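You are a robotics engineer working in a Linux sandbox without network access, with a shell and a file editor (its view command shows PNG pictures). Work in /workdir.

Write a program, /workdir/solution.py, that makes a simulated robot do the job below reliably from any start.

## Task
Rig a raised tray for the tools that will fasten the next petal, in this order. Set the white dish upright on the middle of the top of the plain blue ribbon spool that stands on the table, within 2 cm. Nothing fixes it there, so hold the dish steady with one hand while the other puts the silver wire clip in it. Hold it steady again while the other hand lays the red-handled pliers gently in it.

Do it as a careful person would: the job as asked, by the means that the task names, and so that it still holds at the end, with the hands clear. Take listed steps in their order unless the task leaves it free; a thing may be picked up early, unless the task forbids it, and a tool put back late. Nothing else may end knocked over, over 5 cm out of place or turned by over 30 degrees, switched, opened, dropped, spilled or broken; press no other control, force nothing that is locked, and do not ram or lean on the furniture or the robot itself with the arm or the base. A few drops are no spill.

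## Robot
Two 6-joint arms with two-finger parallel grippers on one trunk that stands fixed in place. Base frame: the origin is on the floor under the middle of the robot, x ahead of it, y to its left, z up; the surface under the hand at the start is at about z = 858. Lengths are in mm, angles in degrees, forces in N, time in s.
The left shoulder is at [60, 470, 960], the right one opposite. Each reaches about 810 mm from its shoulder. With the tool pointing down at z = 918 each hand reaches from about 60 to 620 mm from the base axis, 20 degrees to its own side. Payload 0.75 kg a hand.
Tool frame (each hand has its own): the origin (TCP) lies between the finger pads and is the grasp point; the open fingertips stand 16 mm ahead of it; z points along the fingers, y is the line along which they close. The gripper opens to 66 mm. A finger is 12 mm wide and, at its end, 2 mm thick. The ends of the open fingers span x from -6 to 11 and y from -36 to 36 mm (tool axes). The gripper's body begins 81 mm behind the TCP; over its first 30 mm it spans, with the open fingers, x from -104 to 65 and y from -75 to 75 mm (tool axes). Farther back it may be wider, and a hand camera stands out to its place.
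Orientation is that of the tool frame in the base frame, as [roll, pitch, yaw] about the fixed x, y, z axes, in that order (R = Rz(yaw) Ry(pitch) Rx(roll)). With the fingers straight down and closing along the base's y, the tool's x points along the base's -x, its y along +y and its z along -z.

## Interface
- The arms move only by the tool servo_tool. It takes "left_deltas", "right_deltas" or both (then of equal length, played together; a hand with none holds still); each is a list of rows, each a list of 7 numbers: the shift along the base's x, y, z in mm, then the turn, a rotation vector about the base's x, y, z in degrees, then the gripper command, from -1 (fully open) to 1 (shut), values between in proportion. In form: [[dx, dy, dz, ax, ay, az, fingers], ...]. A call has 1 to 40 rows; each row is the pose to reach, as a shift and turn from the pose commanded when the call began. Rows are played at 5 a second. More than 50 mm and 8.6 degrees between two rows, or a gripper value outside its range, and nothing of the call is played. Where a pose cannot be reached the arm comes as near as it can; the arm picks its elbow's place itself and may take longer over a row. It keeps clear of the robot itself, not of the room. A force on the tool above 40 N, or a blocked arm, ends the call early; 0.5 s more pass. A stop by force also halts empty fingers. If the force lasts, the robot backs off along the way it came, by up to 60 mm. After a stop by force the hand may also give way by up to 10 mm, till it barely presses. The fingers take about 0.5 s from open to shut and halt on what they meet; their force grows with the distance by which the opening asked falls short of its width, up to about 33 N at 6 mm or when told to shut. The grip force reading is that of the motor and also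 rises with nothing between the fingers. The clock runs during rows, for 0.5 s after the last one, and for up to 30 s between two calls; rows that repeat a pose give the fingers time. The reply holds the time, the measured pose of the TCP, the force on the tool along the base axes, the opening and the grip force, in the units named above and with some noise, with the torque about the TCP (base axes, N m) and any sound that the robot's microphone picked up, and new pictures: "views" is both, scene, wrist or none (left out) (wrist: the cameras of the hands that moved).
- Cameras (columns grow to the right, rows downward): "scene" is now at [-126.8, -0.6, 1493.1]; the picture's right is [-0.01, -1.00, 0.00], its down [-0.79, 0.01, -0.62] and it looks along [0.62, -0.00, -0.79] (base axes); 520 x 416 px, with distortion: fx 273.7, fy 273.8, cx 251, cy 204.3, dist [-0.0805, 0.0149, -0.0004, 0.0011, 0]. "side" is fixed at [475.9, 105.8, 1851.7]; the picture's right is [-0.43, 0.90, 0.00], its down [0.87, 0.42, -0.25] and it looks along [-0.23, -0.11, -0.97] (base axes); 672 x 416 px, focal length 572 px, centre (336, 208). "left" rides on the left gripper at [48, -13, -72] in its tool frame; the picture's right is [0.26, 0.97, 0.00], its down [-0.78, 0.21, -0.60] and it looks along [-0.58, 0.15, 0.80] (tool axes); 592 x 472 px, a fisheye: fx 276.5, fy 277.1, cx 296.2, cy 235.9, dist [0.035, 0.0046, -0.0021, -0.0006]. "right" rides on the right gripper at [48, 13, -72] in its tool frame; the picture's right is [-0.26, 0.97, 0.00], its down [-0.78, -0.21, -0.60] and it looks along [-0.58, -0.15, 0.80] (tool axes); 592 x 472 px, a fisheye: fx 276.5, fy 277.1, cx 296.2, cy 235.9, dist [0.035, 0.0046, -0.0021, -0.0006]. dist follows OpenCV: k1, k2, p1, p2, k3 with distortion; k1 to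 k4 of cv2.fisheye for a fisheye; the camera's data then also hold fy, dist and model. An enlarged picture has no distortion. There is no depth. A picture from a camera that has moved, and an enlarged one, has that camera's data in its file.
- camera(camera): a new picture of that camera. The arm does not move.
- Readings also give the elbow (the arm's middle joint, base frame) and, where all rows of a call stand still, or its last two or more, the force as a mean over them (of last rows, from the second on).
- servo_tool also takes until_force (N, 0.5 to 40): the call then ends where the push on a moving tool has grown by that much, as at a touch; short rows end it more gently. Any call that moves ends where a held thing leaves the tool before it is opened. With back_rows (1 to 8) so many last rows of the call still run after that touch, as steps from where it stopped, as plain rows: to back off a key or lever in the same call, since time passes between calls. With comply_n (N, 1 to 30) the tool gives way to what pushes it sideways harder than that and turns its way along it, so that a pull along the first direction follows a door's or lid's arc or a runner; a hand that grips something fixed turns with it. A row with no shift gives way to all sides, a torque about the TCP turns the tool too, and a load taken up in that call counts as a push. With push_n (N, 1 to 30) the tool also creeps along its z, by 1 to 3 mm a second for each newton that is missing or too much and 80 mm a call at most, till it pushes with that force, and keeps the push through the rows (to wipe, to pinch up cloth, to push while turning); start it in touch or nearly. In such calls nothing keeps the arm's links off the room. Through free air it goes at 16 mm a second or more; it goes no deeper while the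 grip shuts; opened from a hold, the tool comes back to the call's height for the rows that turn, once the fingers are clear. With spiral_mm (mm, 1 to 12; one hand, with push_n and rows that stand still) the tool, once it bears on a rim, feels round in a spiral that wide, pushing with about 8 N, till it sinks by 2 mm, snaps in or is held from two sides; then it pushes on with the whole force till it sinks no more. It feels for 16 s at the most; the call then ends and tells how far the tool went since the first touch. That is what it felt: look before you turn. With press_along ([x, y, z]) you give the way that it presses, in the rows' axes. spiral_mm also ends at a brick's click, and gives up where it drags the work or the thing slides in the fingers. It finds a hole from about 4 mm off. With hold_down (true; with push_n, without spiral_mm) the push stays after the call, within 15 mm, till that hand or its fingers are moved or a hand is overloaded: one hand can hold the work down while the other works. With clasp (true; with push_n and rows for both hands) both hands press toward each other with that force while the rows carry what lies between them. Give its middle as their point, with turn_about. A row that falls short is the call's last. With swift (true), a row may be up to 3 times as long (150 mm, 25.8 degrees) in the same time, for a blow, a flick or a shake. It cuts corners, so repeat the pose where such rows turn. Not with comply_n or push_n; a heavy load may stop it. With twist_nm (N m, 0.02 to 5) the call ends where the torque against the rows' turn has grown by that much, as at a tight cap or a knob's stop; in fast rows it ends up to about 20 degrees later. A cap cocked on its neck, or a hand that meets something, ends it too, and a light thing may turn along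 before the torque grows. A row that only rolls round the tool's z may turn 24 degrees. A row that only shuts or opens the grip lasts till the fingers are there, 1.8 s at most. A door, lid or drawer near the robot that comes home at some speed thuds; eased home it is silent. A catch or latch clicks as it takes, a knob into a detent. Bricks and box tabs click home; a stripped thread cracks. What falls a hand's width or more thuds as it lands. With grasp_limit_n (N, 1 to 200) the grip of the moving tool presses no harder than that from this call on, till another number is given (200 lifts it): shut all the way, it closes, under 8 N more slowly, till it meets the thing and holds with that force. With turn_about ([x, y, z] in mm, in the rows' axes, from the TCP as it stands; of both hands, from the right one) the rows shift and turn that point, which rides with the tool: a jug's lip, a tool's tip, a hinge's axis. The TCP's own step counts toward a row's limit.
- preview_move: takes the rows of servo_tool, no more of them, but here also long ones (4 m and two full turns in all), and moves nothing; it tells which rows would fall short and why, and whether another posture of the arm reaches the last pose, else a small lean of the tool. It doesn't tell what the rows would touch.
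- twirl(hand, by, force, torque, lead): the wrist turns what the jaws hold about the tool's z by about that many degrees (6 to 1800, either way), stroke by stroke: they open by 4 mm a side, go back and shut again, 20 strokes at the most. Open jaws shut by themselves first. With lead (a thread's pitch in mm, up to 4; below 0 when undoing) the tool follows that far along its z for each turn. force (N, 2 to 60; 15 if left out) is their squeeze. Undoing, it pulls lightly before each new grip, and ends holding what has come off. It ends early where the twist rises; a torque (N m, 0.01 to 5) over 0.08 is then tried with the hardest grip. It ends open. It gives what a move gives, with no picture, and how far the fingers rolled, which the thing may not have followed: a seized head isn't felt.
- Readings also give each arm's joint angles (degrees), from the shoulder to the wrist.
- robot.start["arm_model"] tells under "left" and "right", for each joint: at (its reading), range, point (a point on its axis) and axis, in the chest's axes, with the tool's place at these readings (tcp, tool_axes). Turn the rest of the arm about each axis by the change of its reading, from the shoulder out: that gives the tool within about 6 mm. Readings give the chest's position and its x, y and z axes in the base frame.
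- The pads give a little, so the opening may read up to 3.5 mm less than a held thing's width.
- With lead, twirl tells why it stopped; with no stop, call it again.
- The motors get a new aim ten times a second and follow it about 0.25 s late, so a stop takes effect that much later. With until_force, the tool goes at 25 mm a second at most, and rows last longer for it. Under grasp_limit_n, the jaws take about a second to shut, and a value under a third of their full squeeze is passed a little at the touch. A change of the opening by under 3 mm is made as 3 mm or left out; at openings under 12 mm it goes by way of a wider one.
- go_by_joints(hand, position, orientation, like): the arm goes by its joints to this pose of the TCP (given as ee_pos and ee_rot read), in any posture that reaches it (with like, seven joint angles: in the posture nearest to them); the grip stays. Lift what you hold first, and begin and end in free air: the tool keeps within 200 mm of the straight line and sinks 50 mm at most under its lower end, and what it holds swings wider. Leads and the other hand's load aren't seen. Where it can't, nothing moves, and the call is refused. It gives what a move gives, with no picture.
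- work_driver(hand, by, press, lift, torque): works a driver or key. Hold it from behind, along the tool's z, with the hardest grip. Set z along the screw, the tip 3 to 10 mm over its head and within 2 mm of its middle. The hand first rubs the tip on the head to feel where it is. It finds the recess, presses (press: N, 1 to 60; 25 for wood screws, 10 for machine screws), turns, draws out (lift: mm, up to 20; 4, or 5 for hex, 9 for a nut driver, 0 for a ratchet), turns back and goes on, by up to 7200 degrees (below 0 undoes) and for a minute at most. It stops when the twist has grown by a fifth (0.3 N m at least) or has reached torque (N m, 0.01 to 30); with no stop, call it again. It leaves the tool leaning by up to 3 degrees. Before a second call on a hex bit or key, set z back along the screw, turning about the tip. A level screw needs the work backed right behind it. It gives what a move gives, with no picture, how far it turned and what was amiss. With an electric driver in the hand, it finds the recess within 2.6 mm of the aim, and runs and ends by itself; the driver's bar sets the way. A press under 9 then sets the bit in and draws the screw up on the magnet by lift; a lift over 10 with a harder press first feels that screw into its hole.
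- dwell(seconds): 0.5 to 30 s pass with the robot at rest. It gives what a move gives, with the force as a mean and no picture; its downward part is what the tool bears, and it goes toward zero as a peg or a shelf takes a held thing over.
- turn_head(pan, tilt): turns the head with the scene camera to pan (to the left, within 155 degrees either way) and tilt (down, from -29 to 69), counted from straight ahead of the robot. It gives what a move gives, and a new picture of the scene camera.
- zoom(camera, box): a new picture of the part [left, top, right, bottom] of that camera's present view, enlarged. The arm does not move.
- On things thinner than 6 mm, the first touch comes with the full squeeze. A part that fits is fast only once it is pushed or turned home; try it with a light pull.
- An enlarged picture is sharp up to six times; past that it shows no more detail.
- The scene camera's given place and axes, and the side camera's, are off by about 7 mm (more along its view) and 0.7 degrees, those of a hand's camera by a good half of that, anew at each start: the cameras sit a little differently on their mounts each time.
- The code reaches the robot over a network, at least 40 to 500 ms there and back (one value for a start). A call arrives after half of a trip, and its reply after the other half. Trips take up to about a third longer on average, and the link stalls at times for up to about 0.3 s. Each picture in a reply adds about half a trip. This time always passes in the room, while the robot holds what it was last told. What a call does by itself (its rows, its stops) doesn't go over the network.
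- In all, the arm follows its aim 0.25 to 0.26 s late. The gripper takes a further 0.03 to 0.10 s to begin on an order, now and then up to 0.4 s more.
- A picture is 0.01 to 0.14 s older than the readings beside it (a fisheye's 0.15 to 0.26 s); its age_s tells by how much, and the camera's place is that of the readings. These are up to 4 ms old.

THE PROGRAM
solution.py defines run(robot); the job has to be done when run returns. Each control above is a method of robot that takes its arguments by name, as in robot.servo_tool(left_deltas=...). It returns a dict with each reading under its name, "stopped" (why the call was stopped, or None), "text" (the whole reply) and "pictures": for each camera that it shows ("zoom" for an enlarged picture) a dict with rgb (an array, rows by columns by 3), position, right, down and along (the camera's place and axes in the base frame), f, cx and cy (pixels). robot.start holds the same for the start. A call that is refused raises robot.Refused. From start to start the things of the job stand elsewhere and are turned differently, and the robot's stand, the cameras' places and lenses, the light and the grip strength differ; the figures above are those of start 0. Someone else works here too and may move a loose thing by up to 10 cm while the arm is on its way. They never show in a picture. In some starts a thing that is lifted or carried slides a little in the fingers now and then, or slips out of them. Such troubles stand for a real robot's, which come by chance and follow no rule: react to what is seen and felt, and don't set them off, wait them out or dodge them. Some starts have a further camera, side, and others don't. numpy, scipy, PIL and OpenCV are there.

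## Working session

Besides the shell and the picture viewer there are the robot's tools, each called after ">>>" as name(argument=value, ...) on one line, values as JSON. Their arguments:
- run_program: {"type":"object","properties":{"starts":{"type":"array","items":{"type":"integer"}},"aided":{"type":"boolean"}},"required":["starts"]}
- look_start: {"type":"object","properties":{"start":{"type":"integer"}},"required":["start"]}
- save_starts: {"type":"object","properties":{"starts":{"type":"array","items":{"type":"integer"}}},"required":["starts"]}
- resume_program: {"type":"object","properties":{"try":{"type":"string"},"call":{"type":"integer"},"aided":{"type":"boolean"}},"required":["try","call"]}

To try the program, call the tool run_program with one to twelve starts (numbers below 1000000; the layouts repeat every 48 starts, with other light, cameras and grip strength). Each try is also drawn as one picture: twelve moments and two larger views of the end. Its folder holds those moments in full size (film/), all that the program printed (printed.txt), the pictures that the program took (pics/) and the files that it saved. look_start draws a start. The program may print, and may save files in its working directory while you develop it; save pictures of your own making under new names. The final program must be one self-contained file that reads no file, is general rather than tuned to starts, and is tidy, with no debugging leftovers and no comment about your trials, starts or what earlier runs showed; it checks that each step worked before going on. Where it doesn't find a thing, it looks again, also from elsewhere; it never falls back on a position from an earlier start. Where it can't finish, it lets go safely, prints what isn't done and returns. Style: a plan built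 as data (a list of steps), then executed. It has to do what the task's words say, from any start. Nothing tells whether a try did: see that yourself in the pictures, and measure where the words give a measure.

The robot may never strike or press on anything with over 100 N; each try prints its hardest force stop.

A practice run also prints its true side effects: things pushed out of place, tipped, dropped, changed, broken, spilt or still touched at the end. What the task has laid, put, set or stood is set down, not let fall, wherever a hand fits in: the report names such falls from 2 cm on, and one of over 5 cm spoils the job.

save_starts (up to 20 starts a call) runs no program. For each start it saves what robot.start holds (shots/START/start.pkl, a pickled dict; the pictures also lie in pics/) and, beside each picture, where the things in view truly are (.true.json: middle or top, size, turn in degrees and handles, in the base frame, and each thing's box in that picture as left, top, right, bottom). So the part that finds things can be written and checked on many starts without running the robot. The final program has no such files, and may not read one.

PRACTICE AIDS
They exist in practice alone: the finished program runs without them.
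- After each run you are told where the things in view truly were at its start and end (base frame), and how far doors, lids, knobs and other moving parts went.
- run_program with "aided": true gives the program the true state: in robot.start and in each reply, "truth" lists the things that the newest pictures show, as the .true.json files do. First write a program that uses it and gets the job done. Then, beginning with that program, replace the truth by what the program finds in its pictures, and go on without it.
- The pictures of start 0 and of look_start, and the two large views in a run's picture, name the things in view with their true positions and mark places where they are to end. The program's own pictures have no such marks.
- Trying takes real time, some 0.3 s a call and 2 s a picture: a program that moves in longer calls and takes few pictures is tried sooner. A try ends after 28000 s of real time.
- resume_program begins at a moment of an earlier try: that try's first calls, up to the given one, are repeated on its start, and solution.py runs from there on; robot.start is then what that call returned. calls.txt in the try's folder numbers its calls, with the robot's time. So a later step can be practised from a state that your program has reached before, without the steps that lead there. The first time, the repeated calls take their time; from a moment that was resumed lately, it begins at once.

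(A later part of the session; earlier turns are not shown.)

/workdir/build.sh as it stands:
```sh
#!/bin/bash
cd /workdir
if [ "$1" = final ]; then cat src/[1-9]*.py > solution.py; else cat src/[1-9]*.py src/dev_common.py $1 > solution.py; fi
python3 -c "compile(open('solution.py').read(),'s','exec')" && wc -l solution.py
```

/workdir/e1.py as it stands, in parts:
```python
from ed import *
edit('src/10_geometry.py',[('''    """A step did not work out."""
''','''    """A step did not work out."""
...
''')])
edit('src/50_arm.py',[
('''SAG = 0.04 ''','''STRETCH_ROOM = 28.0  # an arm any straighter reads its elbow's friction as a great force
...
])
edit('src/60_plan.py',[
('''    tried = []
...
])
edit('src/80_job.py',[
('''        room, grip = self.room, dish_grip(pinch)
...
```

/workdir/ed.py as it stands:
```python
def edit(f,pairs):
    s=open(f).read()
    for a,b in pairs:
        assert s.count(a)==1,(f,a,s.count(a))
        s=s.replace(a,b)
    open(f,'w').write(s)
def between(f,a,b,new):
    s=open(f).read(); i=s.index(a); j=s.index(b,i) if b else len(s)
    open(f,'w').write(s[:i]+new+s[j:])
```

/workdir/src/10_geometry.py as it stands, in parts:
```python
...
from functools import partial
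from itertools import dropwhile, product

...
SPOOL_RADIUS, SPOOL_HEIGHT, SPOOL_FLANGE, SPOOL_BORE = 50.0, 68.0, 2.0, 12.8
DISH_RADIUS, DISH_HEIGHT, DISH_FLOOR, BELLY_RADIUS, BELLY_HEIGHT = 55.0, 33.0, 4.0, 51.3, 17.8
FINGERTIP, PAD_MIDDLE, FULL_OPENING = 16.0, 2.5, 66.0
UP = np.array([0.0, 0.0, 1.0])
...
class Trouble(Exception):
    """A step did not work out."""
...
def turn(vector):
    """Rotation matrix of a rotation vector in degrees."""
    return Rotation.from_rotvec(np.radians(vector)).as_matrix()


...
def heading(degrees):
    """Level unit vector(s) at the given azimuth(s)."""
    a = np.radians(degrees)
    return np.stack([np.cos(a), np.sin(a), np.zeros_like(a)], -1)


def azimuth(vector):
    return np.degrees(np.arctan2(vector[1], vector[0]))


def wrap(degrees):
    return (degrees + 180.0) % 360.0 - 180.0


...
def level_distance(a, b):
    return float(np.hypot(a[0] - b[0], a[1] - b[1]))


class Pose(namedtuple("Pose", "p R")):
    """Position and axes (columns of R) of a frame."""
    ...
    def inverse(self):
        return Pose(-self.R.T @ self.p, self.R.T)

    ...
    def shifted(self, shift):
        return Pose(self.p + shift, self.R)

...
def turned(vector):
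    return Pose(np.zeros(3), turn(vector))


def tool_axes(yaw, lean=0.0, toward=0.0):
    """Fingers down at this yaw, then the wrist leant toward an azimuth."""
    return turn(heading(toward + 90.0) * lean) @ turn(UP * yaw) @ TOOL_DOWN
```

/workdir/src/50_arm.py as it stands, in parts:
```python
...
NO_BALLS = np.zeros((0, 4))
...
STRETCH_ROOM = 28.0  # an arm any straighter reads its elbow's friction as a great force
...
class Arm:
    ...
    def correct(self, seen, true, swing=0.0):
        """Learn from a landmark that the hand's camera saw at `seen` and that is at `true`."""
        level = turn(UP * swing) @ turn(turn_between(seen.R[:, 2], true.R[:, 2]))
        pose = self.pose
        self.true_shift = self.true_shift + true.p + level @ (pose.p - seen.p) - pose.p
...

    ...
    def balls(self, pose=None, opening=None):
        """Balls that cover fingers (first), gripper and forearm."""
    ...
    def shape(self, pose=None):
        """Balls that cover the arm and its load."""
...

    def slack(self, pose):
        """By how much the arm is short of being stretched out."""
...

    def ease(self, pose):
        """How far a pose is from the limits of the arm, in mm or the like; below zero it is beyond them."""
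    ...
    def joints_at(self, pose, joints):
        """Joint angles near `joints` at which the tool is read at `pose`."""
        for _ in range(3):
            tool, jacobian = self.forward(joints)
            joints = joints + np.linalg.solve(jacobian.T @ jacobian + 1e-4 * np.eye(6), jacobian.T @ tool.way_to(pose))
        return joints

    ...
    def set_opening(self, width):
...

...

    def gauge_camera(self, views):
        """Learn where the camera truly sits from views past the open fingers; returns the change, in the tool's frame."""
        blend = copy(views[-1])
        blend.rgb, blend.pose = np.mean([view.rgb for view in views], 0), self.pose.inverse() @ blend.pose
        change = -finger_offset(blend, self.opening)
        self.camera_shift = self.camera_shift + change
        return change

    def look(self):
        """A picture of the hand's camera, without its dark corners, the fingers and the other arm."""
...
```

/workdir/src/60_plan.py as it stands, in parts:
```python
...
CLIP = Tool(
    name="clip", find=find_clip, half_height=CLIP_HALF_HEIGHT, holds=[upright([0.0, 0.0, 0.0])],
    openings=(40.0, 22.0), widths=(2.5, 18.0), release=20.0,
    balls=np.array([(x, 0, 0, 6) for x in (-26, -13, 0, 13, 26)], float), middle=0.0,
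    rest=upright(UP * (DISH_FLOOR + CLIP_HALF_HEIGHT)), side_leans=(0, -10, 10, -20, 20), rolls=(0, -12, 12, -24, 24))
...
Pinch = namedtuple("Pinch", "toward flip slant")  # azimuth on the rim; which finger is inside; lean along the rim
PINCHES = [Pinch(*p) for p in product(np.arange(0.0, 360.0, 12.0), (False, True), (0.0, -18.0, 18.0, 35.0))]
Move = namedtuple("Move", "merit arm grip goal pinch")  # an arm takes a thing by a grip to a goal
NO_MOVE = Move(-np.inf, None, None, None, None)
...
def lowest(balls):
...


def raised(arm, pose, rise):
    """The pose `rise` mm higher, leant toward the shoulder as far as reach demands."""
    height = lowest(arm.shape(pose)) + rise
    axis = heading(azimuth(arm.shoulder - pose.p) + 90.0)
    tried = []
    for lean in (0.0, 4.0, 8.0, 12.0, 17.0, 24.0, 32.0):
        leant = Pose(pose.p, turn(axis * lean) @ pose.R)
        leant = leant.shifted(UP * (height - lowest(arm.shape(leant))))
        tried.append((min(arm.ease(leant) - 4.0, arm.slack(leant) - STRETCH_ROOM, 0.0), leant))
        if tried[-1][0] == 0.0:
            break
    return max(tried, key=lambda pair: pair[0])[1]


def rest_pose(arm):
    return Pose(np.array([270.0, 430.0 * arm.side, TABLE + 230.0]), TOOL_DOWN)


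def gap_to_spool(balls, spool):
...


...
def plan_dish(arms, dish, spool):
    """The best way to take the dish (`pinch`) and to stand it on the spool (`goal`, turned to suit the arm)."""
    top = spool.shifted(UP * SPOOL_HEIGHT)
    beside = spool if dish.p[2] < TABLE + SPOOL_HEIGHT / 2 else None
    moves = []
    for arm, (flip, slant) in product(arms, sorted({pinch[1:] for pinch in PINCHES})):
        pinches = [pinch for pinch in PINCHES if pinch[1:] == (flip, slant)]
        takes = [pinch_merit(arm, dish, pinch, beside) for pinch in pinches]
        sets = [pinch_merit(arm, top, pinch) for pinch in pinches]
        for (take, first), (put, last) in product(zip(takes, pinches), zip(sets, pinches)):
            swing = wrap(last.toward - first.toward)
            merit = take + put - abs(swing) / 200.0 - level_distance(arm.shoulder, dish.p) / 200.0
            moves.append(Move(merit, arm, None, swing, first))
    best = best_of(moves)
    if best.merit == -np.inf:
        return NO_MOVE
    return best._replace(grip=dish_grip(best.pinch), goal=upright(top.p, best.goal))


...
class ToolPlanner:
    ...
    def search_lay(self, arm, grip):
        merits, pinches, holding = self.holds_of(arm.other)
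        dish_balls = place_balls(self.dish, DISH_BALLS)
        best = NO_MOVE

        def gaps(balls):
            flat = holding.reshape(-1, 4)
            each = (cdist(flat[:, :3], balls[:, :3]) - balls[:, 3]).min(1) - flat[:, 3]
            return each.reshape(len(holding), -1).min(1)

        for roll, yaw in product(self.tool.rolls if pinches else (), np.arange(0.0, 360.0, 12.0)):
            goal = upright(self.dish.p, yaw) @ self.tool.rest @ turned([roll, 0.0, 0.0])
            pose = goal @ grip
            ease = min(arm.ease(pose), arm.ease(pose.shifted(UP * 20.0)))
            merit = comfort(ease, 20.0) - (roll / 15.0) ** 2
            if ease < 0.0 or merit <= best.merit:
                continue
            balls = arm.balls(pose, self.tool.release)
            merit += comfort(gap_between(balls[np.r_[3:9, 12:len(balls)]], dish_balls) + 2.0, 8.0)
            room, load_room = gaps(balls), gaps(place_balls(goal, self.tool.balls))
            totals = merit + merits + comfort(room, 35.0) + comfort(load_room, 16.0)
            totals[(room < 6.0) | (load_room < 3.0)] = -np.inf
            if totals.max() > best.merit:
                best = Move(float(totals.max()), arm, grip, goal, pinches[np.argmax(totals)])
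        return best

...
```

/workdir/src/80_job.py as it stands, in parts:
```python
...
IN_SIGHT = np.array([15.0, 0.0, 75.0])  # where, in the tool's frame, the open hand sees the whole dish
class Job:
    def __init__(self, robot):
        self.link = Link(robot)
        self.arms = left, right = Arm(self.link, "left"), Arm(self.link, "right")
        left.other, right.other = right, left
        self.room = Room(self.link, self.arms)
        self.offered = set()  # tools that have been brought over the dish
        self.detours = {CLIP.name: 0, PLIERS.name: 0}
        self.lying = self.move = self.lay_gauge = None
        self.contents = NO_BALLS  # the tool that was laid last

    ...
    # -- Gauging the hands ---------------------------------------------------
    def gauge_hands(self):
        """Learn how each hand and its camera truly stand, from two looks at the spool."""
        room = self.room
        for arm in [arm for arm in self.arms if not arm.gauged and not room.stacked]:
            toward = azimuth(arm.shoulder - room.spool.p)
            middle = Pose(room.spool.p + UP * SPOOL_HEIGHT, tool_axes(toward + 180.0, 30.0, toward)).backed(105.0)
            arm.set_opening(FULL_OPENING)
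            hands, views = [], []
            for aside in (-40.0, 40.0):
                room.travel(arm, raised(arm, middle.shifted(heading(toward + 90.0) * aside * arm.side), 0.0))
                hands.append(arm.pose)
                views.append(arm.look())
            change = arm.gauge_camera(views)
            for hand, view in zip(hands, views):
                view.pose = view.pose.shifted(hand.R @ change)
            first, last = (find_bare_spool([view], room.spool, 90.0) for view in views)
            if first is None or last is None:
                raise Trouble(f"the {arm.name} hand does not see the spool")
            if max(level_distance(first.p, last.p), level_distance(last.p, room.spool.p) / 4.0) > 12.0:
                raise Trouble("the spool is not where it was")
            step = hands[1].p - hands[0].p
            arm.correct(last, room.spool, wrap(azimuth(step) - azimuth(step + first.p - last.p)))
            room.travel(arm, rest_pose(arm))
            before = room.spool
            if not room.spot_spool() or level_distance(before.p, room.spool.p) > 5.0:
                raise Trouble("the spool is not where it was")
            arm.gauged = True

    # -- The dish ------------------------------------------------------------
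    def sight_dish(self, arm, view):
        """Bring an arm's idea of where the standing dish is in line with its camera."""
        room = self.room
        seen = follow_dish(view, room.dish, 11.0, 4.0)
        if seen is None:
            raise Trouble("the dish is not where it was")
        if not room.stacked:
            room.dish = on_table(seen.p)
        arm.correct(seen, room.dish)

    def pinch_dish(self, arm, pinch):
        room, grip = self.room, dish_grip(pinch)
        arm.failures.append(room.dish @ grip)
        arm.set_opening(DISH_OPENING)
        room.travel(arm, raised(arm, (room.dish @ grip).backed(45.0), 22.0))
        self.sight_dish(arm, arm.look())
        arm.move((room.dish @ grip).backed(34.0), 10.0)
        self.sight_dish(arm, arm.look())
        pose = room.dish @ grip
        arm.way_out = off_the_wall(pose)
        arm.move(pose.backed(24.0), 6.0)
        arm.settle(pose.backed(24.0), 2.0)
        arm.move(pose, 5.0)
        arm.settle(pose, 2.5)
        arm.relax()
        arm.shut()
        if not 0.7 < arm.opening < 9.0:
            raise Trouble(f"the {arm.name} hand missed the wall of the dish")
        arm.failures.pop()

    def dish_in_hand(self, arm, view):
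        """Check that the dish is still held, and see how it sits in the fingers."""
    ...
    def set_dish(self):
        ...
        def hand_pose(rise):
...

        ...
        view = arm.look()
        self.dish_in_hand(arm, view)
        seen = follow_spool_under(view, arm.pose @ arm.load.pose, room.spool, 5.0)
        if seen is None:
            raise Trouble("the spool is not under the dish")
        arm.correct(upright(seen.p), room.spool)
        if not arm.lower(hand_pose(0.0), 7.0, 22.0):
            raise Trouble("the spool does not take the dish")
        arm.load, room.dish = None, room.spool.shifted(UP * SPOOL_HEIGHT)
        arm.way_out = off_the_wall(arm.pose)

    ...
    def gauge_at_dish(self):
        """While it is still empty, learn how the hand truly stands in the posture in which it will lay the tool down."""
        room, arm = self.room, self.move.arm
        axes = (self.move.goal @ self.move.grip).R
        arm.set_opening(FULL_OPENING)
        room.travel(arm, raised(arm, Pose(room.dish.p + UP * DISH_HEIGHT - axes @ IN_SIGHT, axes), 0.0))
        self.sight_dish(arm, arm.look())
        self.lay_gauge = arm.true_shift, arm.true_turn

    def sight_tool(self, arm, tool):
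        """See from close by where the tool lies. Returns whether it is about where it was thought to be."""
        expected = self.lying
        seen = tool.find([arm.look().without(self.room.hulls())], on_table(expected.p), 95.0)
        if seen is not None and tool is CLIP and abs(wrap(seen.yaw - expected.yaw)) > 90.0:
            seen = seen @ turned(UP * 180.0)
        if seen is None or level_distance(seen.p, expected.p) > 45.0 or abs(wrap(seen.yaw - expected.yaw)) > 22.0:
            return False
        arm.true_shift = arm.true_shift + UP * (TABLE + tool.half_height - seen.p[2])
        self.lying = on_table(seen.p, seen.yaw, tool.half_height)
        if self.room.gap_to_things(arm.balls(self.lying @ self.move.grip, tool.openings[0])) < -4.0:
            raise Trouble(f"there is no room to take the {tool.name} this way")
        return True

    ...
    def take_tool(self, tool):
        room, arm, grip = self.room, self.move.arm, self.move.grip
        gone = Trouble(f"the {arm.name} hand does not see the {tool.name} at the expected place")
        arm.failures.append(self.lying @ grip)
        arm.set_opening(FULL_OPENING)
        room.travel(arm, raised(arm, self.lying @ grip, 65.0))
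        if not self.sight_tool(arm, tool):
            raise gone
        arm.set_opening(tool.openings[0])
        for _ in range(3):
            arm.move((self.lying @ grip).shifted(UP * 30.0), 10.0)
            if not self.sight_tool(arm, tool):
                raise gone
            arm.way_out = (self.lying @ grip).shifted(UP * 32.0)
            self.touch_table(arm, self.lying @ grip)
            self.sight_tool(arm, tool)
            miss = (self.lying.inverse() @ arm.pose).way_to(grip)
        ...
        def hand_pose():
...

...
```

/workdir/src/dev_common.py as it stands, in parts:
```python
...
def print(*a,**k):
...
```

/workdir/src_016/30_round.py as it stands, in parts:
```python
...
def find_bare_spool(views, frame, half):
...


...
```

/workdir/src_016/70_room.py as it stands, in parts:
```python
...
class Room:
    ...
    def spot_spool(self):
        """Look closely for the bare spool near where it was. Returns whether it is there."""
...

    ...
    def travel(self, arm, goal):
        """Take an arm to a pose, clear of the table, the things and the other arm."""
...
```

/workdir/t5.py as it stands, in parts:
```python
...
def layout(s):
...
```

```bash
cd /workdir && cat > e2.py <<'EOF'
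from ed import *
edit('src/60_plan.py',[
('''PINCHES = [Pinch(*p) for p in product(np.arange(0.0, 360.0, 12.0), (False, True), (0.0, -18.0, 18.0, 35.0))]
''','''AZIMUTHS = np.arange(0.0, 360.0, 12.0)
PINCHES = [Pinch(*p) for p in product(AZIMUTHS, (False, True), (0.0, -18.0, 18.0, 35.0))]
CARRYING_SLANTS = (0.0, -18.0, 10.0)  # with more, the dish hides the spool from the hand's camera
'''),
('''    for arm, (flip, slant) in product(arms, sorted({pinch[1:] for pinch in PINCHES})):
        pinches = [pinch for pinch in PINCHES if pinch[1:] == (flip, slant)]
''','''    for arm, flip, slant in product(arms, (False, True), CARRYING_SLANTS):
        pinches = [Pinch(toward, flip, slant) for toward in AZIMUTHS]
'''),
("product(self.tool.rolls if pinches else (), np.arange(0.0, 360.0, 12.0))","product(self.tool.rolls if pinches else (), AZIMUTHS)"),
])
between('src/60_plan.py','def raised(','def rest_pose(','''def leanings(arm, pose, pivot):
    """The pose, leant ever more toward the shoulder about a point."""
    axis = heading(azimuth(arm.shoulder - pivot) + 90.0)
    for lean in (0.0, 4.0, 8.0, 12.0, 17.0, 24.0, 32.0):
        yield Pose(pivot, turn(axis * lean)) @ pose.shifted(-pivot)


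def first_in_reach(arm, poses):
    """The first pose that the arm reaches without stretching, else the one that comes nearest to that."""
    best, least = None, np.inf
    for pose in poses:
        lack = max(4.0 - arm.ease(pose), STRETCH_ROOM - arm.slack(pose))
        if lack < least:
            best, least = pose, lack
        if least <= 0.0:
            break
    return best


def raised(arm, pose, rise):
    """The pose `rise` mm higher, leant as far as reach demands."""
    height = lowest(arm.shape(pose)) + rise
    return first_in_reach(arm, (leant.shifted(UP * (height - lowest(arm.shape(leant))))
                                for leant in leanings(arm, pose, pose.p)))


def facing(arm, point, offset, axes):
    """The pose that has a point at `offset` in the tool's frame, with these axes as far as reach allows."""
    return first_in_reach(arm, leanings(arm, Pose(point - axes @ offset, axes), point))


''')
between('src/80_job.py','    def gauge_hands(','    # -- The dish','''    def gauge_hand(self, arm):
        """Learn how a hand and its camera truly stand, from two looks at the spool."""
        room = self.room
        top = room.spool.p + UP * SPOOL_HEIGHT
        toward = azimuth(arm.shoulder - top)
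        axes = tool_axes(toward + 180.0 + next(self.variations), 30.0, toward)
        arm.set_opening(FULL_OPENING)
        sights = []
        for aside in (-40.0, 40.0, 0.0):
            if len(sights) < 2:
                room.travel(arm, facing(arm, top, [0.0, aside * arm.side, 105.0], axes))
                view = arm.look()
                spool = find_bare_spool([view], room.spool, 90.0)
                sights += [(arm.pose, view, spool)] if spool else []
        if len(sights) < 2:
            raise Trouble(f"the {arm.name} hand does not see the spool")
        hands, views, spools = zip(*sights)
        change = arm.gauge_camera(hands, views)
        first, last = (spool.shifted(hand.R @ change) for hand, spool in zip(hands, spools))
        if max(level_distance(first.p, last.p), level_distance(last.p, room.spool.p) / 4.0) > 12.0:
            raise Trouble("the spool is not where it was")
        step = hands[1].p - hands[0].p
        arm.correct(last, room.spool, wrap(azimuth(step) - azimuth(step + first.p - last.p)))
        room.travel(arm, rest_pose(arm))
        before = room.spool
        if not room.spot_spool() or level_distance(before.p, room.spool.p) > 5.0:
            raise Trouble("the spool is not where it was")
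        arm.gauged = True

    def gauge_hands(self):
        for arm in self.arms:
            if not arm.gauged and not self.room.stacked:
                self.gauge_hand(arm)

''')
edit('src/80_job.py',[
('''        self.contents = NO_BALLS ''','''        self.variations = cycle((0.0, 0.0, 20.0, -20.0, 40.0))  # turns of the hand, so that a new try is a new view
        self.contents = NO_BALLS '''),
('''raised(arm, Pose(room.dish.p + UP * DISH_HEIGHT - axes @ IN_SIGHT, axes), 0.0)''','''facing(arm, room.dish.p + UP * DISH_HEIGHT, IN_SIGHT, axes)'''),
('''Returns whether it is about where it was thought to be."""''','''Returns whether it was recognised."""'''),
('''        if seen is not None and tool is CLIP and abs(wrap(seen.yaw - expected.yaw)) > 90.0:
            seen = seen @ turned(UP * 180.0)
        if seen is None or level_distance(seen.p, expected.p) > 45.0 or abs(wrap(seen.yaw - expected.yaw)) > 22.0:
            return False
''','''        if seen is None:
            return False
        if tool is CLIP and abs(wrap(seen.yaw - expected.yaw)) > 90.0:
            seen = seen @ turned(UP * 180.0)
        if level_distance(seen.p, expected.p) > 45.0 or abs(wrap(seen.yaw - expected.yaw)) > 22.0:
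            raise Trouble(f"something has moved the {tool.name}")
'''),
('''        gone = Trouble(f"the {arm.name} hand does not see the {tool.name} at the expected place")
''',''),
('''        if not self.sight_tool(arm, tool):
            raise gone
        arm.set_opening(tool.openings[0])''','''        if not self.sight_tool(arm, tool):
            raise Trouble(f"the {arm.name} hand does not see the {tool.name}")
        arm.set_opening(tool.openings[0])'''),
('''            if not self.sight_tool(arm, tool):
                raise gone
''','''            self.sight_tool(arm, tool)
'''),
('''        for _ in range(3):
            room.travel(arm, raised(arm, hand_pose(0.0), 22.0))''','''        arm.failures.append(hand_pose(0.0))
        for _ in range(3):
            room.travel(arm, raised(arm, hand_pose(0.0), 22.0))'''),
('''        arm.load, room.dish = None, room.spool.shifted(UP * SPOOL_HEIGHT)
''','''        arm.failures.pop()
        arm.load, room.dish = None, room.spool.shifted(UP * SPOOL_HEIGHT)
'''),
])
edit('src/50_arm.py',[
('''    def gauge_camera(self, views):''','''    def gauge_camera(self, hands, views):'''),
('''self.pose.inverse() @ blend.pose''','''hands[-1].inverse() @ blend.pose'''),
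])
edit('src/10_geometry.py',[("import dropwhile, product","import cycle, dropwhile, product")])
EOF
python3 e2.py && ./build.sh && cat > t14.py <<'EOF'
from t5 import *
for s in range(48):
    left,right,sp,di,cl,pl=layout(s); arms=(left,right)
    m=plan_dish(arms,di,sp); a=m.arm
    o=f'{s:2d} {m.merit:5.1f} {a.name[0]} {m.pinch[0]:3.0f},{m.pinch[1]:d},{m.pinch[2]:3.0f} {m.goal.yaw:4.0f} ease {a.ease(di@m.grip):3.0f} {a.ease(m.goal@m.grip):3.0f} slack {a.slack(di@m.grip):3.0f} {a.slack(m.goal@m.grip):3.0f}'
    for arm in arms:
        top=sp.p+UP*68; toward=azimuth(arm.shoulder-top); axes=tool_axes(toward+180,30,toward)
        for aside in (-40,40):
            p=facing(arm,top,[0,aside*arm.side,105],axes); o+=f' | {180-p.tilt:.0f} s{arm.slack(p):3.0f} g{gap_to_spool(arm.balls(p,66),sp):3.0f}'
    print(o)
EOF
python3 t14.py
```

```text
1852 solution.py
 0  -2.1 r 252,0, 10    0 ease  60  57 slack 247  92 | 30 s163 g 73 | 30 s163 g 73 | 30 s106 g 73 | 30 s106 g 73
 1  -2.5 r 240,0, 10  -12 ease  51  35 slack 227  60 | 30 s 78 g 73 | 30 s 78 g 73 | 30 s 62 g 73 | 30 s 62 g 73
 2  -1.7 r 264,0, 10    0 ease  74  72 slack 290 113 | 30 s135 g 73 | 30 s135 g 73 | 30 s145 g 73 | 30 s145 g 73
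 3  -6.4 l 132,0,-18    0 ease  16  61 slack  33 204 | 30 s197 g 73 | 30 s197 g 73 | 38 s 48 g 66 | 38 s 48 g 66
 4  -2.2 r 252,0, 10  -12 ease  44  47 slack 284  77 | 30 s123 g 73 | 30 s123 g 73 | 30 s 84 g 73 | 30 s 84 g 73
 5  -2.0 r 252,0, 10    0 ease  55  51 slack 277  82 | 30 s108 g 73 | 30 s108 g 73 | 30 s106 g 73 | 30 s106 g 73
 6  -1.7 r 264,0, 10    0 ease  62  68 slack 318 108 | 34 s 41 g 70 | 34 s 41 g 70 | 30 s166 g 73 | 30 s166 g 73
 7  -1.9 r 264,0, 10    0 ease  57  63 slack 289 101 | 30 s138 g 73 | 30 s138 g 73 | 30 s135 g 73 | 30 s135 g 73
 8  -2.0 r 252,0, 10  -12 ease  50  44 slack 304  73 | 30 s148 g 73 | 30 s148 g 73 | 30 s 77 g 73 | 30 s 77 g 73
 9  -2.1 r 252,0, 10  -12 ease  55  47 slack 275  77 | 30 s122 g 73 | 30 s122 g 73 | 30 s 84 g 73 | 30 s 84 g 73
10  -2.0 r 264,0, 10    0 ease  72  82 slack 245 140 | 30 s153 g 73 | 30 s153 g 73 | 30 s165 g 73 | 30 s165 g 73
11  -1.9 r 264,0, 10    0 ease  63  78 slack 277 122 | 30 s139 g 73 | 30 s139 g 73 | 30 s153 g 73 | 30 s153 g 73
12  -2.2 r 252,0, 10  -12 ease  55  53 slack 255  86 | 30 s107 g 73 | 30 s107 g 73 | 30 s 94 g 73 | 30 s 94 g 73
13  -2.0 r 252,0, 10    0 ease  72  82 slack 241 129 | 30 s 81 g 73 | 30 s 81 g 73 | 30 s152 g 73 | 30 s152 g 73
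14  -2.3 r 228,0, 10    0 ease  51  49 slack 246  81 | 30 s 96 g 73 | 30 s 96 g 73 | 30 s 80 g 73 | 30 s 80 g 73
15  -2.3 r 264,0, 10  -12 ease  57  57 slack 232  91 | 30 s 71 g 73 | 30 s 71 g 73 | 30 s120 g 73 | 30 s120 g 73
16  -2.9 r 240,0, 10  -12 ease  44  21 slack 205  40 | 30 s164 g 73 | 30 s164 g 73 | 30 s 38 g 73 | 30 s 38 g 73
17  -1.7 r 240,0, 10    0 ease  63  59 slack 304 167 | 30 s129 g 73 | 30 s129 g 73 | 30 s165 g 73 | 30 s165 g 73
18  -2.3 r 252,0, 10    0 ease  58  51 slack 233  82 | 30 s 99 g 73 | 30 s 99 g 73 | 30 s107 g 73 | 30 s107 g 73
19  -1.7 r 252,0, 10    0 ease  61  50 slack 328  81 | 30 s165 g 73 | 30 s165 g 73 | 30 s 96 g 73 | 30 s 96 g 73
20  -2.0 r 252,0, 10    0 ease  45  49 slack 304  80 | 30 s107 g 73 | 30 s107 g 73 | 30 s104 g 73 | 30 s104 g 73
21  -2.4 r 240,0, 10  -12 ease  46  24 slack 268  44 | 30 s114 g 73 | 30 s114 g 73 | 30 s 44 g 73 | 30 s 44 g 73
22  -2.4 r 252,0, 10  -24 ease  55  18 slack 291  35 | 30 s171 g 73 | 30 s171 g 73 | 30 s 33 g 73 | 30 s 33 g 73
23  -2.0 r 252,0, 10    0 ease  69  60 slack 256  96 | 30 s139 g 73 | 30 s139 g 73 | 30 s113 g 73 | 30 s113 g 73
24  -1.9 r 252,0, 10    0 ease  62  76 slack 280 119 | 30 s123 g 73 | 30 s123 g 73 | 30 s136 g 73 | 30 s136 g 73
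25  -2.2 r 252,0, 10    0 ease  67  60 slack 218  96 | 30 s 93 g 73 | 30 s 93 g 73 | 30 s121 g 73 | 30 s121 g 73
26  -1.8 r 252,0, 10    0 ease  52  74 slack 311 116 | 30 s 73 g 73 | 30 s 73 g 73 | 30 s142 g 73 | 30 s142 g 73
27  -1.9 r 264,0, 10    0 ease  89  83 slack 225 166 | 30 s 99 g 73 | 30 s 99 g 73 | 30 s198 g 73 | 30 s198 g 73
28  -1.7 r 264,0, 10    0 ease  71  65 slack 288 103 | 30 s169 g 73 | 30 s169 g 73 | 30 s131 g 73 | 30 s131 g 73
29  -2.6 r 228,0, 10    0 ease  47  48 slack 205  79 | 30 s 54 g 73 | 30 s 54 g 73 | 30 s 81 g 73 | 30 s 81 g 73
30  -2.2 r 252,0, 10    0 ease  68  58 slack 226  93 | 30 s 34 g 73 | 30 s 34 g 73 | 30 s129 g 73 | 30 s129 g 73
31  -1.7 r 228,0, 10    0 ease  53  51 slack 331  82 | 30 s 54 g 73 | 30 s 54 g 73 | 30 s 85 g 73 | 30 s 85 g 73
32  -2.7 r 240,0, 10    0 ease  47  27 slack 215  49 | 30 s166 g 73 | 30 s166 g 73 | 30 s 53 g 73 | 30 s 53 g 73
33  -2.1 r 252,0, 10    0 ease  51  53 slack 271  85 | 30 s121 g 73 | 30 s121 g 73 | 30 s106 g 73 | 30 s106 g 73
34  -2.1 r 240,0, 10  -12 ease  55  48 slack 271  78 | 30 s 60 g 73 | 30 s 60 g 73 | 30 s 80 g 73 | 30 s 80 g 73
35  -1.6 r 264,0, 10    0 ease  74  79 slack 306 123 | 30 s150 g 73 | 30 s150 g 73 | 30 s151 g 73 | 30 s151 g 73
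36  -2.2 r 264,0, 10    0 ease  54  67 slack 249 106 | 30 s189 g 73 | 30 s189 g 73 | 30 s129 g 73 | 30 s129 g 73
37  -1.9 r 264,0, 10    0 ease  82  85 slack 239 146 | 30 s116 g 73 | 30 s116 g 73 | 30 s178 g 73 | 30 s178 g 73
38  -2.6 r 252,0, 10  -12 ease  55  35 slack 211  60 | 30 s152 g 73 | 30 s152 g 73 | 30 s 65 g 73 | 30 s 65 g 73
39  -2.5 r 252,0, 10    0 ease  63  49 slack 184  80 | 30 s127 g 73 | 30 s127 g 73 | 30 s100 g 73 | 30 s100 g 73
40  -1.8 r 240,0, 10    0 ease  64  73 slack 289 114 | 34 s 35 g 70 | 34 s 35 g 70 | 30 s132 g 73 | 30 s132 g 73
41  -2.5 r 240,0, 10  -12 ease  58  36 slack 216  62 | 30 s 89 g 73 | 30 s 89 g 73 | 30 s 62 g 73 | 30 s 62 g 73
42  -1.9 r 252,0, 10    0 ease  56  52 slack 296  84 | 30 s122 g 73 | 30 s122 g 73 | 30 s105 g 73 | 30 s105 g 73
43  -1.8 r 264,0, 10    0 ease  82  93 slack 246 142 | 30 s 50 g 73 | 30 s 50 g 73 | 30 s189 g 73 | 30 s189 g 73
44  -1.9 r 252,0, 10    0 ease  73  71 slack 252 197 | 30 s 75 g 73 | 30 s 75 g 73 | 30 s212 g 73 | 30 s212 g 73
45  -2.0 r 252,0, 10    0 ease  72  83 slack 246 128 | 38 s 47 g 66 | 38 s 47 g 66 | 30 s166 g 73 | 30 s166 g 73
46  -2.4 r 252,0, 10  -24 ease  50  30 slack 270  53 | 30 s 82 g 73 | 30 s 82 g 73 | 30 s 55 g 73 | 30 s 55 g 73
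47  -2.5 r 252,0, 10    0 ease  65  66 slack 183 104 | 30 s105 g 73 | 30 s105 g 73 | 30 s125 g 73 | 30 s125 g 73
```

```bash
cd /workdir && sed -i 's/^CARRYING_SLANTS = (0.0, -18.0, 10.0)  # with more, the dish hides/CARRYING_SLANTS = (0.0, -18.0)  # with greater ones the dish hides/' src/60_plan.py && grep -n CARRYING src/60_plan.py && ./build.sh && python3 t14.py | cut -c1-62 | sort -k2 -n | head -8
```

```text
26:CARRYING_SLANTS = (0.0, -18.0)  # with greater ones the dish hides the spool from the hand's camera
136:    for arm, flip, slant in product(arms, (False, True), CARRYING_SLANTS):
1852 solution.py
 3  -6.4 l 132,0,-18    0 ease  16  61 slack  33 204 | 30 s197
16  -3.1 r 264,0,  0  -24 ease  48  21 slack 191  40 | 30 s164
32  -2.9 r 264,0,  0  -12 ease  52  28 slack 200  51 | 30 s166
 1  -2.8 r 264,0,  0  -12 ease  55  28 slack 210  51 | 30 s 78
29  -2.8 r 252,0,  0    0 ease  51  41 slack 190  68 | 30 s 54
38  -2.8 r 264,0,  0  -12 ease  44  36 slack 216  62 | 30 s152
21  -2.7 r 264,0,  0  -24 ease  50  24 slack 252  44 | 30 s114
22  -2.7 r 264,0,  0  -24 ease  44  17 slack 297  35 | 30 s171
```

>>> run_program(starts=[45,3,6,7,8,9,10,11], aided=true)

```text
start 45: the program ran to its end; ended at 624 s after 235 calls; force stops 0; side effects: none; picture: runs/018_start45/film.png
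truly, at the start (base frame, mm): sprinkle dish middle [402.0, -280.0, 875.0], turned -142.0 degrees; spare plain ribbon spool middle [450.0, -118.0, 892.0], turned -97.0 degrees; wire clip middle [326.0, 8.0, 863.0], turned -178.0 degrees; needle nose pliers middle [427.0, 275.0, 864.0], turned 2.0 degrees; wire clip jaw middle [322.0, 16.0, 863.0], turned to -0.0 degrees (shut 0.0, open 30.0); pliers handle middle [420.0, 234.0, 864.0], turned to -0.0 degrees (shut 0.0, open 17.0)
truly, at the end (base frame, mm): sprinkle dish middle [453.0, -118.0, 943.0], turned -135.0 degrees; spare plain ribbon spool middle [450.0, -118.0, 892.0], turned -97.0 degrees; wire clip middle [454.0, -117.0, 938.0], turned -86.0 degrees; needle nose pliers middle [451.0, -142.0, 959.0], turned 126.0 degrees; wire clip jaw middle [446.0, -121.0, 938.0], turned to -0.0 degrees (shut 0.0, open 30.0); pliers handle middle [488.0, -124.0, 963.0], turned to -0.0 degrees (shut 0.0, open 17.0)
truly, parts that move: wire clip jaw turns from 0 (shut) to 30 (open) degrees: -0 at the start, -0 to -0 on the way, -0 at the end; pliers handle turns from 0 (shut) to 17 (open) degrees: -0 at the start, -0 to 0.2 on the way, -0 at the end; left mouse button slides from 0 (shut) to 1 (open) mm: -0 at the start, -0 to -0 on the way, -0 at the end; right mouse button slides from 0 (shut) to 1 (open) mm: -0 at the start, -0 to -0 on the way, -0 at the end
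Trouble: the dish is not where it was.
Trouble: the left arm was stopped in row 14 (left hand): the held thing left the tool; the commanded pose is now the measured one.
Done: the dish stands on the spool with the clip and the pliers in it.

start 3: the program ran to its end; ended at 458 s after 173 calls; force stops 0; side effects: none; picture: runs/018_start3/film.png
truly, at the start (base frame, mm): sprinkle dish middle [313.0, -196.0, 875.0], turned 81.0 degrees; spare plain ribbon spool middle [417.0, 137.0, 892.0], turned -7.0 degrees; wire clip middle [270.0, 36.0, 863.0], turned 143.0 degrees; needle nose pliers middle [362.0, 305.0, 864.0], turned 79.0 degrees; wire clip jaw middle [272.0, 45.0, 863.0], turned to -0.0 degrees (shut 0.0, open 30.0); pliers handle middle [400.0, 288.0, 864.0], turned to -0.0 degrees (shut 0.0, open 17.0); left mouse button middle [647.0, 405.0, 884.0], slid to -0.0 (shut 0.0, open 1.0); scroll wheel middle [641.0, 418.0, 881.0], turned to 0.0 degrees (shut 0.0, open 360.0); right mouse button middle [644.0, 433.0, 884.0], slid to -0.0 (shut 0.0, open 1.0); computer mouse middle [674.0, 422.0, 878.0], turned -84.0 degrees
truly, at the end (base frame, mm): sprinkle dish middle [416.0, 144.0, 943.0], turned 83.0 degrees; spare plain ribbon spool middle [417.0, 137.0, 892.0], turned -7.0 degrees; wire clip middle [415.0, 149.0, 938.0], turned 83.0 degrees; needle nose pliers middle [424.0, 165.0, 959.0], turned -83.0 degrees; pliers handle middle [384.0, 167.0, 964.0], turned to -0.0 degrees (shut 0.0, open 17.0); wire clip jaw middle [423.0, 151.0, 938.0], turned to -0.0 degrees (shut 0.0, open 30.0); scroll wheel middle [641.0, 418.0, 881.0], turned to 0.0 degrees (shut 0.0, open 360.0); right mouse button middle [644.0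, 433.0, 884.0], slid to -0.0 (shut 0.0, open 1.0); red hat mesh square middle [630.0, -544.0, 885.0], its own corners [[497.0, -505.0, 921.0], [501.0, -586.0, 936.0], [763.0, -578.0, 939.0], [759.0, -491.0, 922.0]], 54% lying open; left mouse button middle [647.0, 405.0, 884.0], slid to -0.0 (shut 0.0, open 1.0); blue tub lid middle [600.0, 675.0, 916.0], turned -82.0 degrees
truly, parts that move: wire clip jaw turns from 0 (shut) to 30 (open) degrees: -0 at the start, -0 to 4.4 on the way, -0 at the end; pliers handle turns from 0 (shut) to 17 (open) degrees: -0 at the start, -0 to -0 on the way, -0 at the end; left mouse button slides from 0 (shut) to 1 (open) mm: -0 at the start, -0 to -0 on the way, -0 at the end; scroll wheel turns from 0 (shut) to 360 (open) degrees: 0 at the start, 0 to 0 on the way, 0 at the end; right mouse button slides from 0 (shut) to 1 (open) mm: -0 at the start, -0 to -0 on the way, -0 at the end
Done: the dish stands on the spool with the clip and the pliers in it.

start 6: the program ran to its end; ended at 818 s after 307 calls; force stops 0; side effects: none; picture: runs/018_start6/film.png
truly, at the start (base frame, mm): sprinkle dish middle [275.0, -222.0, 875.0], turned 100.0 degrees; spare plain ribbon spool middle [439.0, -106.0, 893.0], turned -97.0 degrees; wire clip middle [335.0, 26.0, 863.0], turned 45.0 degrees; needle nose pliers middle [346.0, 248.0, 864.0], turned 137.0 degrees; wire clip jaw middle [343.0, 23.0, 863.0], turned to -0.0 degrees (shut 0.0, open 30.0); pliers handle middle [380.0, 272.0, 864.0], turned to -0.0 degrees (shut 0.0, open 17.0); left mouse button middle [647.0, 305.0, 884.0], slid to -0.0 (shut 0.0, open 1.0); scroll wheel middle [641.0, 319.0, 881.0], turned to 0.0 degrees (shut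 0.0, open 360.0); right mouse button middle [644.0, 333.0, 884.0], slid to -0.0 (shut 0.0, open 1.0); computer mouse middle [674.0, 322.0, 878.0], turned -84.0 degrees
truly, at the end (base frame, mm): sprinkle dish middle [440.0, -125.0, 943.0], turned 101.0 degrees; spare plain ribbon spool middle [439.0, -107.0, 893.0], turned -96.0 degrees; wire clip middle [443.0, -120.0, 940.0], turned 87.0 degrees; needle nose pliers middle [448.0, -147.0, 959.0], turned 135.0 degrees; wire clip jaw middle [451.0, -116.0, 940.0], turned to -0.0 degrees (shut 0.0, open 30.0); pliers handle middle [481.0, -124.0, 966.0], turned to -0.0 degrees (shut 0.0, open 17.0); blue tub lid middle [600.0, 575.0, 916.0], turned -82.0 degrees; snowflake sprinkles tub middle [600.0, 575.0, 888.0], turned -82.0 degrees
truly, parts that move: wire clip jaw turns from 0 (shut) to 30 (open) degrees: -0 at the start, -0 to 1.2 on the way, -0 at the end; pliers handle turns from 0 (shut) to 17 (open) degrees: -0 at the start, -0 to 2.6 on the way, -0 at the end; left mouse button slides from 0 (shut) to 1 (open) mm: -0 at the start, -0 to -0 on the way, -0 at the end; scroll wheel turns from 0 (shut) to 360 (open) degrees: 0 at the start, 0 to 0 on the way, 0 at the end; right mouse button slides from 0 (shut) to 1 (open) mm: -0 at the start, -0 to -0 on the way, -0 at the end
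Trouble: the right arm finds no clear way.
While letting go: the right arm finds no clear way.
While letting go: the right arm finds no clear way.
Trouble: there is no sign of the pliers.
Trouble: something has moved the pliers.
{x.arm.name} z={x.grip.R[:,2].round(2).tolist()} f{int(x.grip.R[0,0]>0)} goal={fmt(x.goal)} {x.pinch and [float(v) for v in x.pinch]})'
                                                                                                    ^^^^^^^^
AttributeError: 'NoneType' object has no attribute 'R'

start 7: the program ran to its end; ended at 468 s after 176 calls; force stops 0; side effects: none; picture: runs/018_start7/film.png
truly, at the start (base frame, mm): sprinkle dish middle [281.0, -171.0, 875.0], turned -15.0 degrees; spare plain ribbon spool middle [364.0, 2.0, 892.0], turned 85.0 degrees; wire clip middle [315.0, 254.0, 863.0], turned 78.0 degrees; needle nose pliers middle [456.0, 260.0, 864.0], turned -91.0 degrees; pliers handle middle [416.0, 270.0, 864.0], turned to -0.0 degrees (shut 0.0, open 17.0); wire clip jaw middle [324.0, 255.0, 863.0], turned to -0.0 degrees (shut 0.0, open 30.0); scroll wheel middle [641.0, 368.0, 881.0], turned to 0.0 degrees (shut 0.0, open 360.0); right mouse button middle [644.0, 383.0, 884.0], slid to -0.0 (shut 0.0, open 1.0); left mouse button middle [647.0, 355.0, 884.0], slid to -0.0 (shut 0.0, open 1.0); computer mouse middle [674.0, 372.0, 878.0], turned -84.0 degrees; blue tub lid middle [600.0, 625.0, 916.0], turned -82.0 degrees; wooden dowel middle [715.0, 420.0, 876.0], turned 155.0 degrees; snowflake sprinkles tub middle [600.0, 625.0, 888.0], turned -82.0 degrees
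truly, at the end (base frame, mm): sprinkle dish middle [367.0, -2.0, 943.0], turned -19.0 degrees; spare plain ribbon spool middle [364.0, 2.0, 892.0], turned 85.0 degrees; wire clip middle [369.0, -3.0, 938.0], turned 55.0 degrees; needle nose pliers middle [363.0, 20.0, 958.0], turned -56.0 degrees; blue tub lid middle [600.0, 625.0, 916.0], turned -82.0 degrees; right mouse button middle [644.0, 383.0, 884.0], slid to -0.0 (shut 0.0, open 1.0); scroll wheel middle [641.0, 368.0, 881.0], turned to 0.0 degrees (shut 0.0, open 360.0); snowflake sprinkles tub middle [600.0, 625.0, 888.0], turned -82.0 degrees; left mouse button middle [647.0, 355.0, 884.0], slid to -0.0 (shut 0.0, open 1.0); red hat mesh square middle [630.0, -594.0, 885.0], its own corners [[497.0, -555.0, 921.0], [501.0, -636.0, 936.0], [763.0, -628.0, 939.0], [759.0, -541.0, 922.0]], 54% lying open; pliers handle middle [326.0, 4.0, 964.0], turned to -0.0 degrees (shut 0.0, open 17.0)
truly, parts that move: pliers handle turns from 0 (shut) to 17 (open) degrees: -0 at the start, -0 to -0 on the way, -0 at the end; wire clip jaw turns from 0 (shut) to 30 (open) degrees: -0 at the start, -0 to -0 on the way, -0 at the end; scroll wheel turns from 0 (shut) to 360 (open) degrees: 0 at the start, 0 to 0 on the way, 0 at the end; right mouse button slides from 0 (shut) to 1 (open) mm: -0 at the start, -0 to -0 on the way, -0 at the end; left mouse button slides from 0 (shut) to 1 (open) mm: -0 at the start, -0 to -0 on the way, -0 at the end
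Trouble: the left hand missed the pliers.
Done: the dish stands on the spool with the clip and the pliers in it.

start 8: the program ran to its end; ended at 114 s after 57 calls; force stops 0; side effects: none; picture: runs/018_start8/film.png
truly, at the start (base frame, mm): sprinkle dish middle [309.0, -199.0, 875.0], turned 97.0 degrees; spare plain ribbon spool middle [409.0, 50.0, 892.0], turned 71.0 degrees; wire clip middle [283.0, 223.0, 863.0], turned 169.0 degrees; needle nose pliers middle [397.0, 330.0, 864.0], turned -160.0 degrees; wire clip jaw middle [280.0, 232.0, 863.0], turned to -0.0 degrees (shut 0.0, open 30.0); pliers handle middle [391.0, 371.0, 864.0], turned to -0.0 degrees (shut 0.0, open 17.0); left mouse button middle [647.0, 405.0, 884.0], slid to -0.0 (shut 0.0, open 1.0); right mouse button middle [644.0, 433.0, 884.0], slid to -0.0 (shut 0.0, open 1.0)
truly, at the end (base frame, mm): sprinkle dish middle [408.0, 38.0, 943.0], turned 71.0 degrees; spare plain ribbon spool middle [409.0, 50.0, 892.0], turned 71.0 degrees; wire clip middle [283.0, 223.0, 863.0], turned 169.0 degrees; needle nose pliers middle [397.0, 330.0, 864.0], turned -160.0 degrees; pliers handle middle [391.0, 371.0, 864.0], turned to -0.0 degrees (shut 0.0, open 17.0); wire clip jaw middle [280.0, 232.0, 863.0], turned to -0.0 degrees (shut 0.0, open 30.0); right mouse button middle [644.0, 433.0, 884.0], slid to -0.0 (shut 0.0, open 1.0); left mouse button middle [647.0, 405.0, 884.0], slid to -0.0 (shut 0.0, open 1.0); red hat mesh square middle [630.0, -544.0, 885.0], its own corners [[497.0, -505.0, 921.0], [501.0, -586.0, 936.0], [763.0, -578.0, 939.0], [759.0, -491.0, 922.0]], 54% lying open
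truly, parts that move: wire clip jaw turns from 0 (shut) to 30 (open) degrees: -0 at the start, -0 to -0 on the way, -0 at the end; pliers handle turns from 0 (shut) to 17 (open) degrees: -0 at the start, -0 to -0 on the way, -0 at the end; left mouse button slides from 0 (shut) to 1 (open) mm: -0 at the start, -0 to -0 on the way, -0 at the end; right mouse button slides from 0 (shut) to 1 (open) mm: -0 at the start, -0 to -0 on the way, -0 at the end; scroll wheel turns from 0 (shut) to 360 (open) degrees: 0 at the start, 0 to 0 on the way, 0 at the end
Trouble: the dish is not where it was.
{x.arm.name} z={x.grip.R[:,2].round(2).tolist()} f{int(x.grip.R[0,0]>0)} goal={fmt(x.goal)} {x.pinch and [float(v) for v in x.pinch]})'
                                                                                                    ^^^^^^^^
AttributeError: 'NoneType' object has no attribute 'R'

start 9: the program ran to its end; ended at 363 s after 154 calls; force stops 0; side effects: none; picture: runs/018_start9/film.png
truly, at the start (base frame, mm): sprinkle dish middle [343.0, -197.0, 875.0], turned 125.0 degrees; spare plain ribbon spool middle [429.0, 27.0, 892.0], turned -3.0 degrees; wire clip middle [379.0, 205.0, 863.0], turned 150.0 degrees; needle nose pliers middle [336.0, 307.0, 864.0], turned 11.0 degrees; wire clip jaw middle [380.0, 213.0, 863.0], turned to -0.0 degrees (shut 0.0, open 30.0); pliers handle middle [335.0, 266.0, 864.0], turned to -0.0 degrees (shut 0.0, open 17.0); left mouse button middle [647.0, 355.0, 884.0], slid to -0.0 (shut 0.0, open 1.0); scroll wheel middle [641.0, 368.0, 881.0], turned to 0.0 degrees (shut 0.0, open 360.0); right mouse button middle [644.0, 383.0, 884.0], slid to -0.0 (shut 0.0, open 1.0); computer mouse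 middle [674.0, 372.0, 878.0], turned -84.0 degrees; wooden dowel middle [715.0, 420.0, 876.0], turned 155.0 degrees
truly, at the end (base frame, mm): sprinkle dish middle [428.0, 27.0, 943.0], turned 129.0 degrees; spare plain ribbon spool middle [429.0, 27.0, 892.0], turned -3.0 degrees; wire clip middle [427.0, 28.0, 938.0], turned -76.0 degrees; needle nose pliers middle [448.0, 17.0, 958.0], turned -178.0 degrees; blue tub lid middle [600.0, 625.0, 916.0], turned -82.0 degrees; right mouse button middle [644.0, 383.0, 884.0], slid to -0.0 (shut 0.0, open 1.0); scroll wheel middle [641.0, 368.0, 881.0], turned to 0.0 degrees (shut 0.0, open 360.0); snowflake sprinkles tub middle [600.0, 625.0, 888.0], turned -82.0 degrees; left mouse button middle [647.0, 355.0, 884.0], slid to -0.0 (shut 0.0, open 1.0); pliers handle middle [454.0, 58.0, 964.0], turned to -0.0 degrees (shut 0.0, open 17.0)
truly, parts that move: wire clip jaw turns from 0 (shut) to 30 (open) degrees: -0 at the start, -0 to -0 on the way, -0 at the end; pliers handle turns from 0 (shut) to 17 (open) degrees: -0 at the start, -0 to -0 on the way, -0 at the end; left mouse button slides from 0 (shut) to 1 (open) mm: -0 at the start, -0 to -0 on the way, -0 at the end; scroll wheel turns from 0 (shut) to 360 (open) degrees: 0 at the start, 0 to 0 on the way, 0 at the end; right mouse button slides from 0 (shut) to 1 (open) mm: -0 at the start, -0 to -0 on the way, -0 at the end
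Done: the dish stands on the spool with the clip and the pliers in it.

start 10: the program ran to its end; ended at 375 s after 152 calls; force stops 0; side effects: none; picture: runs/018_start10/film.png
truly, at the start (base frame, mm): sprinkle dish middle [354.0, -210.0, 875.0], turned 151.0 degrees; spare plain ribbon spool middle [313.0, -8.0, 892.0], turned 80.0 degrees; wire clip middle [294.0, 121.0, 863.0], turned 56.0 degrees; needle nose pliers middle [388.0, 138.0, 864.0], turned 128.0 degrees; wire clip jaw middle [303.0, 119.0, 863.0], turned to -0.0 degrees (shut 0.0, open 30.0); pliers handle middle [425.0, 156.0, 864.0], turned to -0.0 degrees (shut 0.0, open 17.0)
truly, at the end (base frame, mm): sprinkle dish middle [319.0, -5.0, 943.0], turned 143.0 degrees; spare plain ribbon spool middle [313.0, -8.0, 892.0], turned 80.0 degrees; wire clip middle [314.0, -3.0, 938.0], turned 46.0 degrees; needle nose pliers middle [315.0, 20.0, 958.0], turned -59.0 degrees; blue tub lid middle [600.0, 625.0, 916.0], turned -82.0 degrees; right mouse button middle [644.0, 383.0, 884.0], slid to -0.0 (shut 0.0, open 1.0); scroll wheel middle [641.0, 368.0, 881.0], turned to 0.0 degrees (shut 0.0, open 360.0); snowflake sprinkles tub middle [600.0, 625.0, 888.0], turned -82.0 degrees; left mouse button middle [647.0, 355.0, 884.0], slid to -0.0 (shut 0.0, open 1.0); pliers handle middle [277.0, 5.0, 964.0], turned to -0.0 degrees (shut 0.0, open 17.0); wire clip jaw middle [322.0, -5.0, 938.0], turned to -0.0 degrees (shut 0.0, open 30.0)
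truly, parts that move: wire clip jaw turns from 0 (shut) to 30 (open) degrees: -0 at the start, -0 to 2.5 on the way, -0 at the end; pliers handle turns from 0 (shut) to 17 (open) degrees: -0 at the start, -0 to -0 on the way, -0 at the end; right mouse button slides from 0 (shut) to 1 (open) mm: -0 at the start, -0 to -0 on the way, -0 at the end; scroll wheel turns from 0 (shut) to 360 (open) degrees: 0 at the start, 0 to 0 on the way, 0 at the end; left mouse button slides from 0 (shut) to 1 (open) mm: -0 at the start, -0 to -0 on the way, -0 at the end
Done: the dish stands on the spool with the clip and the pliers in it.

start 11: the program ran to its end; ended at 427 s after 163 calls; force stops 0; side effects: none; picture: runs/018_start11/film.png
truly, at the start (base frame, mm): sprinkle dish middle [309.0, -192.0, 875.0], turned -28.0 degrees; spare plain ribbon spool middle [343.0, -9.0, 892.0], turned -178.0 degrees; wire clip middle [290.0, 246.0, 863.0], turned 88.0 degrees; needle nose pliers middle [414.0, 306.0, 864.0], turned -61.0 degrees; wire clip jaw middle [298.0, 249.0, 863.0], turned to -0.0 degrees (shut 0.0, open 30.0); pliers handle middle [375.0, 294.0, 864.0], turned to -0.0 degrees (shut 0.0, open 17.0)
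truly, at the end (base frame, mm): sprinkle dish middle [346.0, -8.0, 943.0], turned -19.0 degrees; spare plain ribbon spool middle [343.0, -9.0, 892.0], turned -178.0 degrees; wire clip middle [351.0, -4.0, 938.0], turned -33.0 degrees; needle nose pliers middle [342.0, 14.0, 958.0], turned -62.0 degrees; blue tub lid middle [600.0, 625.0, 916.0], turned -82.0 degrees; right mouse button middle [644.0, 383.0, 884.0], slid to -0.0 (shut 0.0, open 1.0); left mouse button middle [647.0, 355.0, 884.0], slid to -0.0 (shut 0.0, open 1.0); red hat mesh square middle [630.0, -594.0, 885.0], its own corners [[497.0, -555.0, 921.0], [501.0, -636.0, 936.0], [763.0, -628.0, 939.0], [759.0, -541.0, 922.0]], 54% lying open; pliers handle middle [303.0, 2.0, 965.0], turned to -0.0 degrees (shut 0.0, open 17.0); snowflake sprinkles tub middle [600.0, 625.0, 888.0], turned -82.0 degrees; wire clip jaw middle [350.0, -13.0, 938.0], turned to -0.0 degrees (shut 0.0, open 30.0)
truly, parts that move: wire clip jaw turns from 0 (shut) to 30 (open) degrees: -0 at the start, -0 to -0 on the way, -0 at the end; pliers handle turns from 0 (shut) to 17 (open) degrees: -0 at the start, -0 to -0 on the way, -0 at the end; right mouse button slides from 0 (shut) to 1 (open) mm: -0 at the start, -0 to -0 on the way, -0 at the end; left mouse button slides from 0 (shut) to 1 (open) mm: -0 at the start, -0 to -0 on the way, -0 at the end; scroll wheel turns from 0 (shut) to 360 (open) degrees: 0 at the start, 0 to 0 on the way, 0 at the end
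Trouble: the dish is not where it was.
Done: the dish stands on the spool with the clip and the pliers in it.
```

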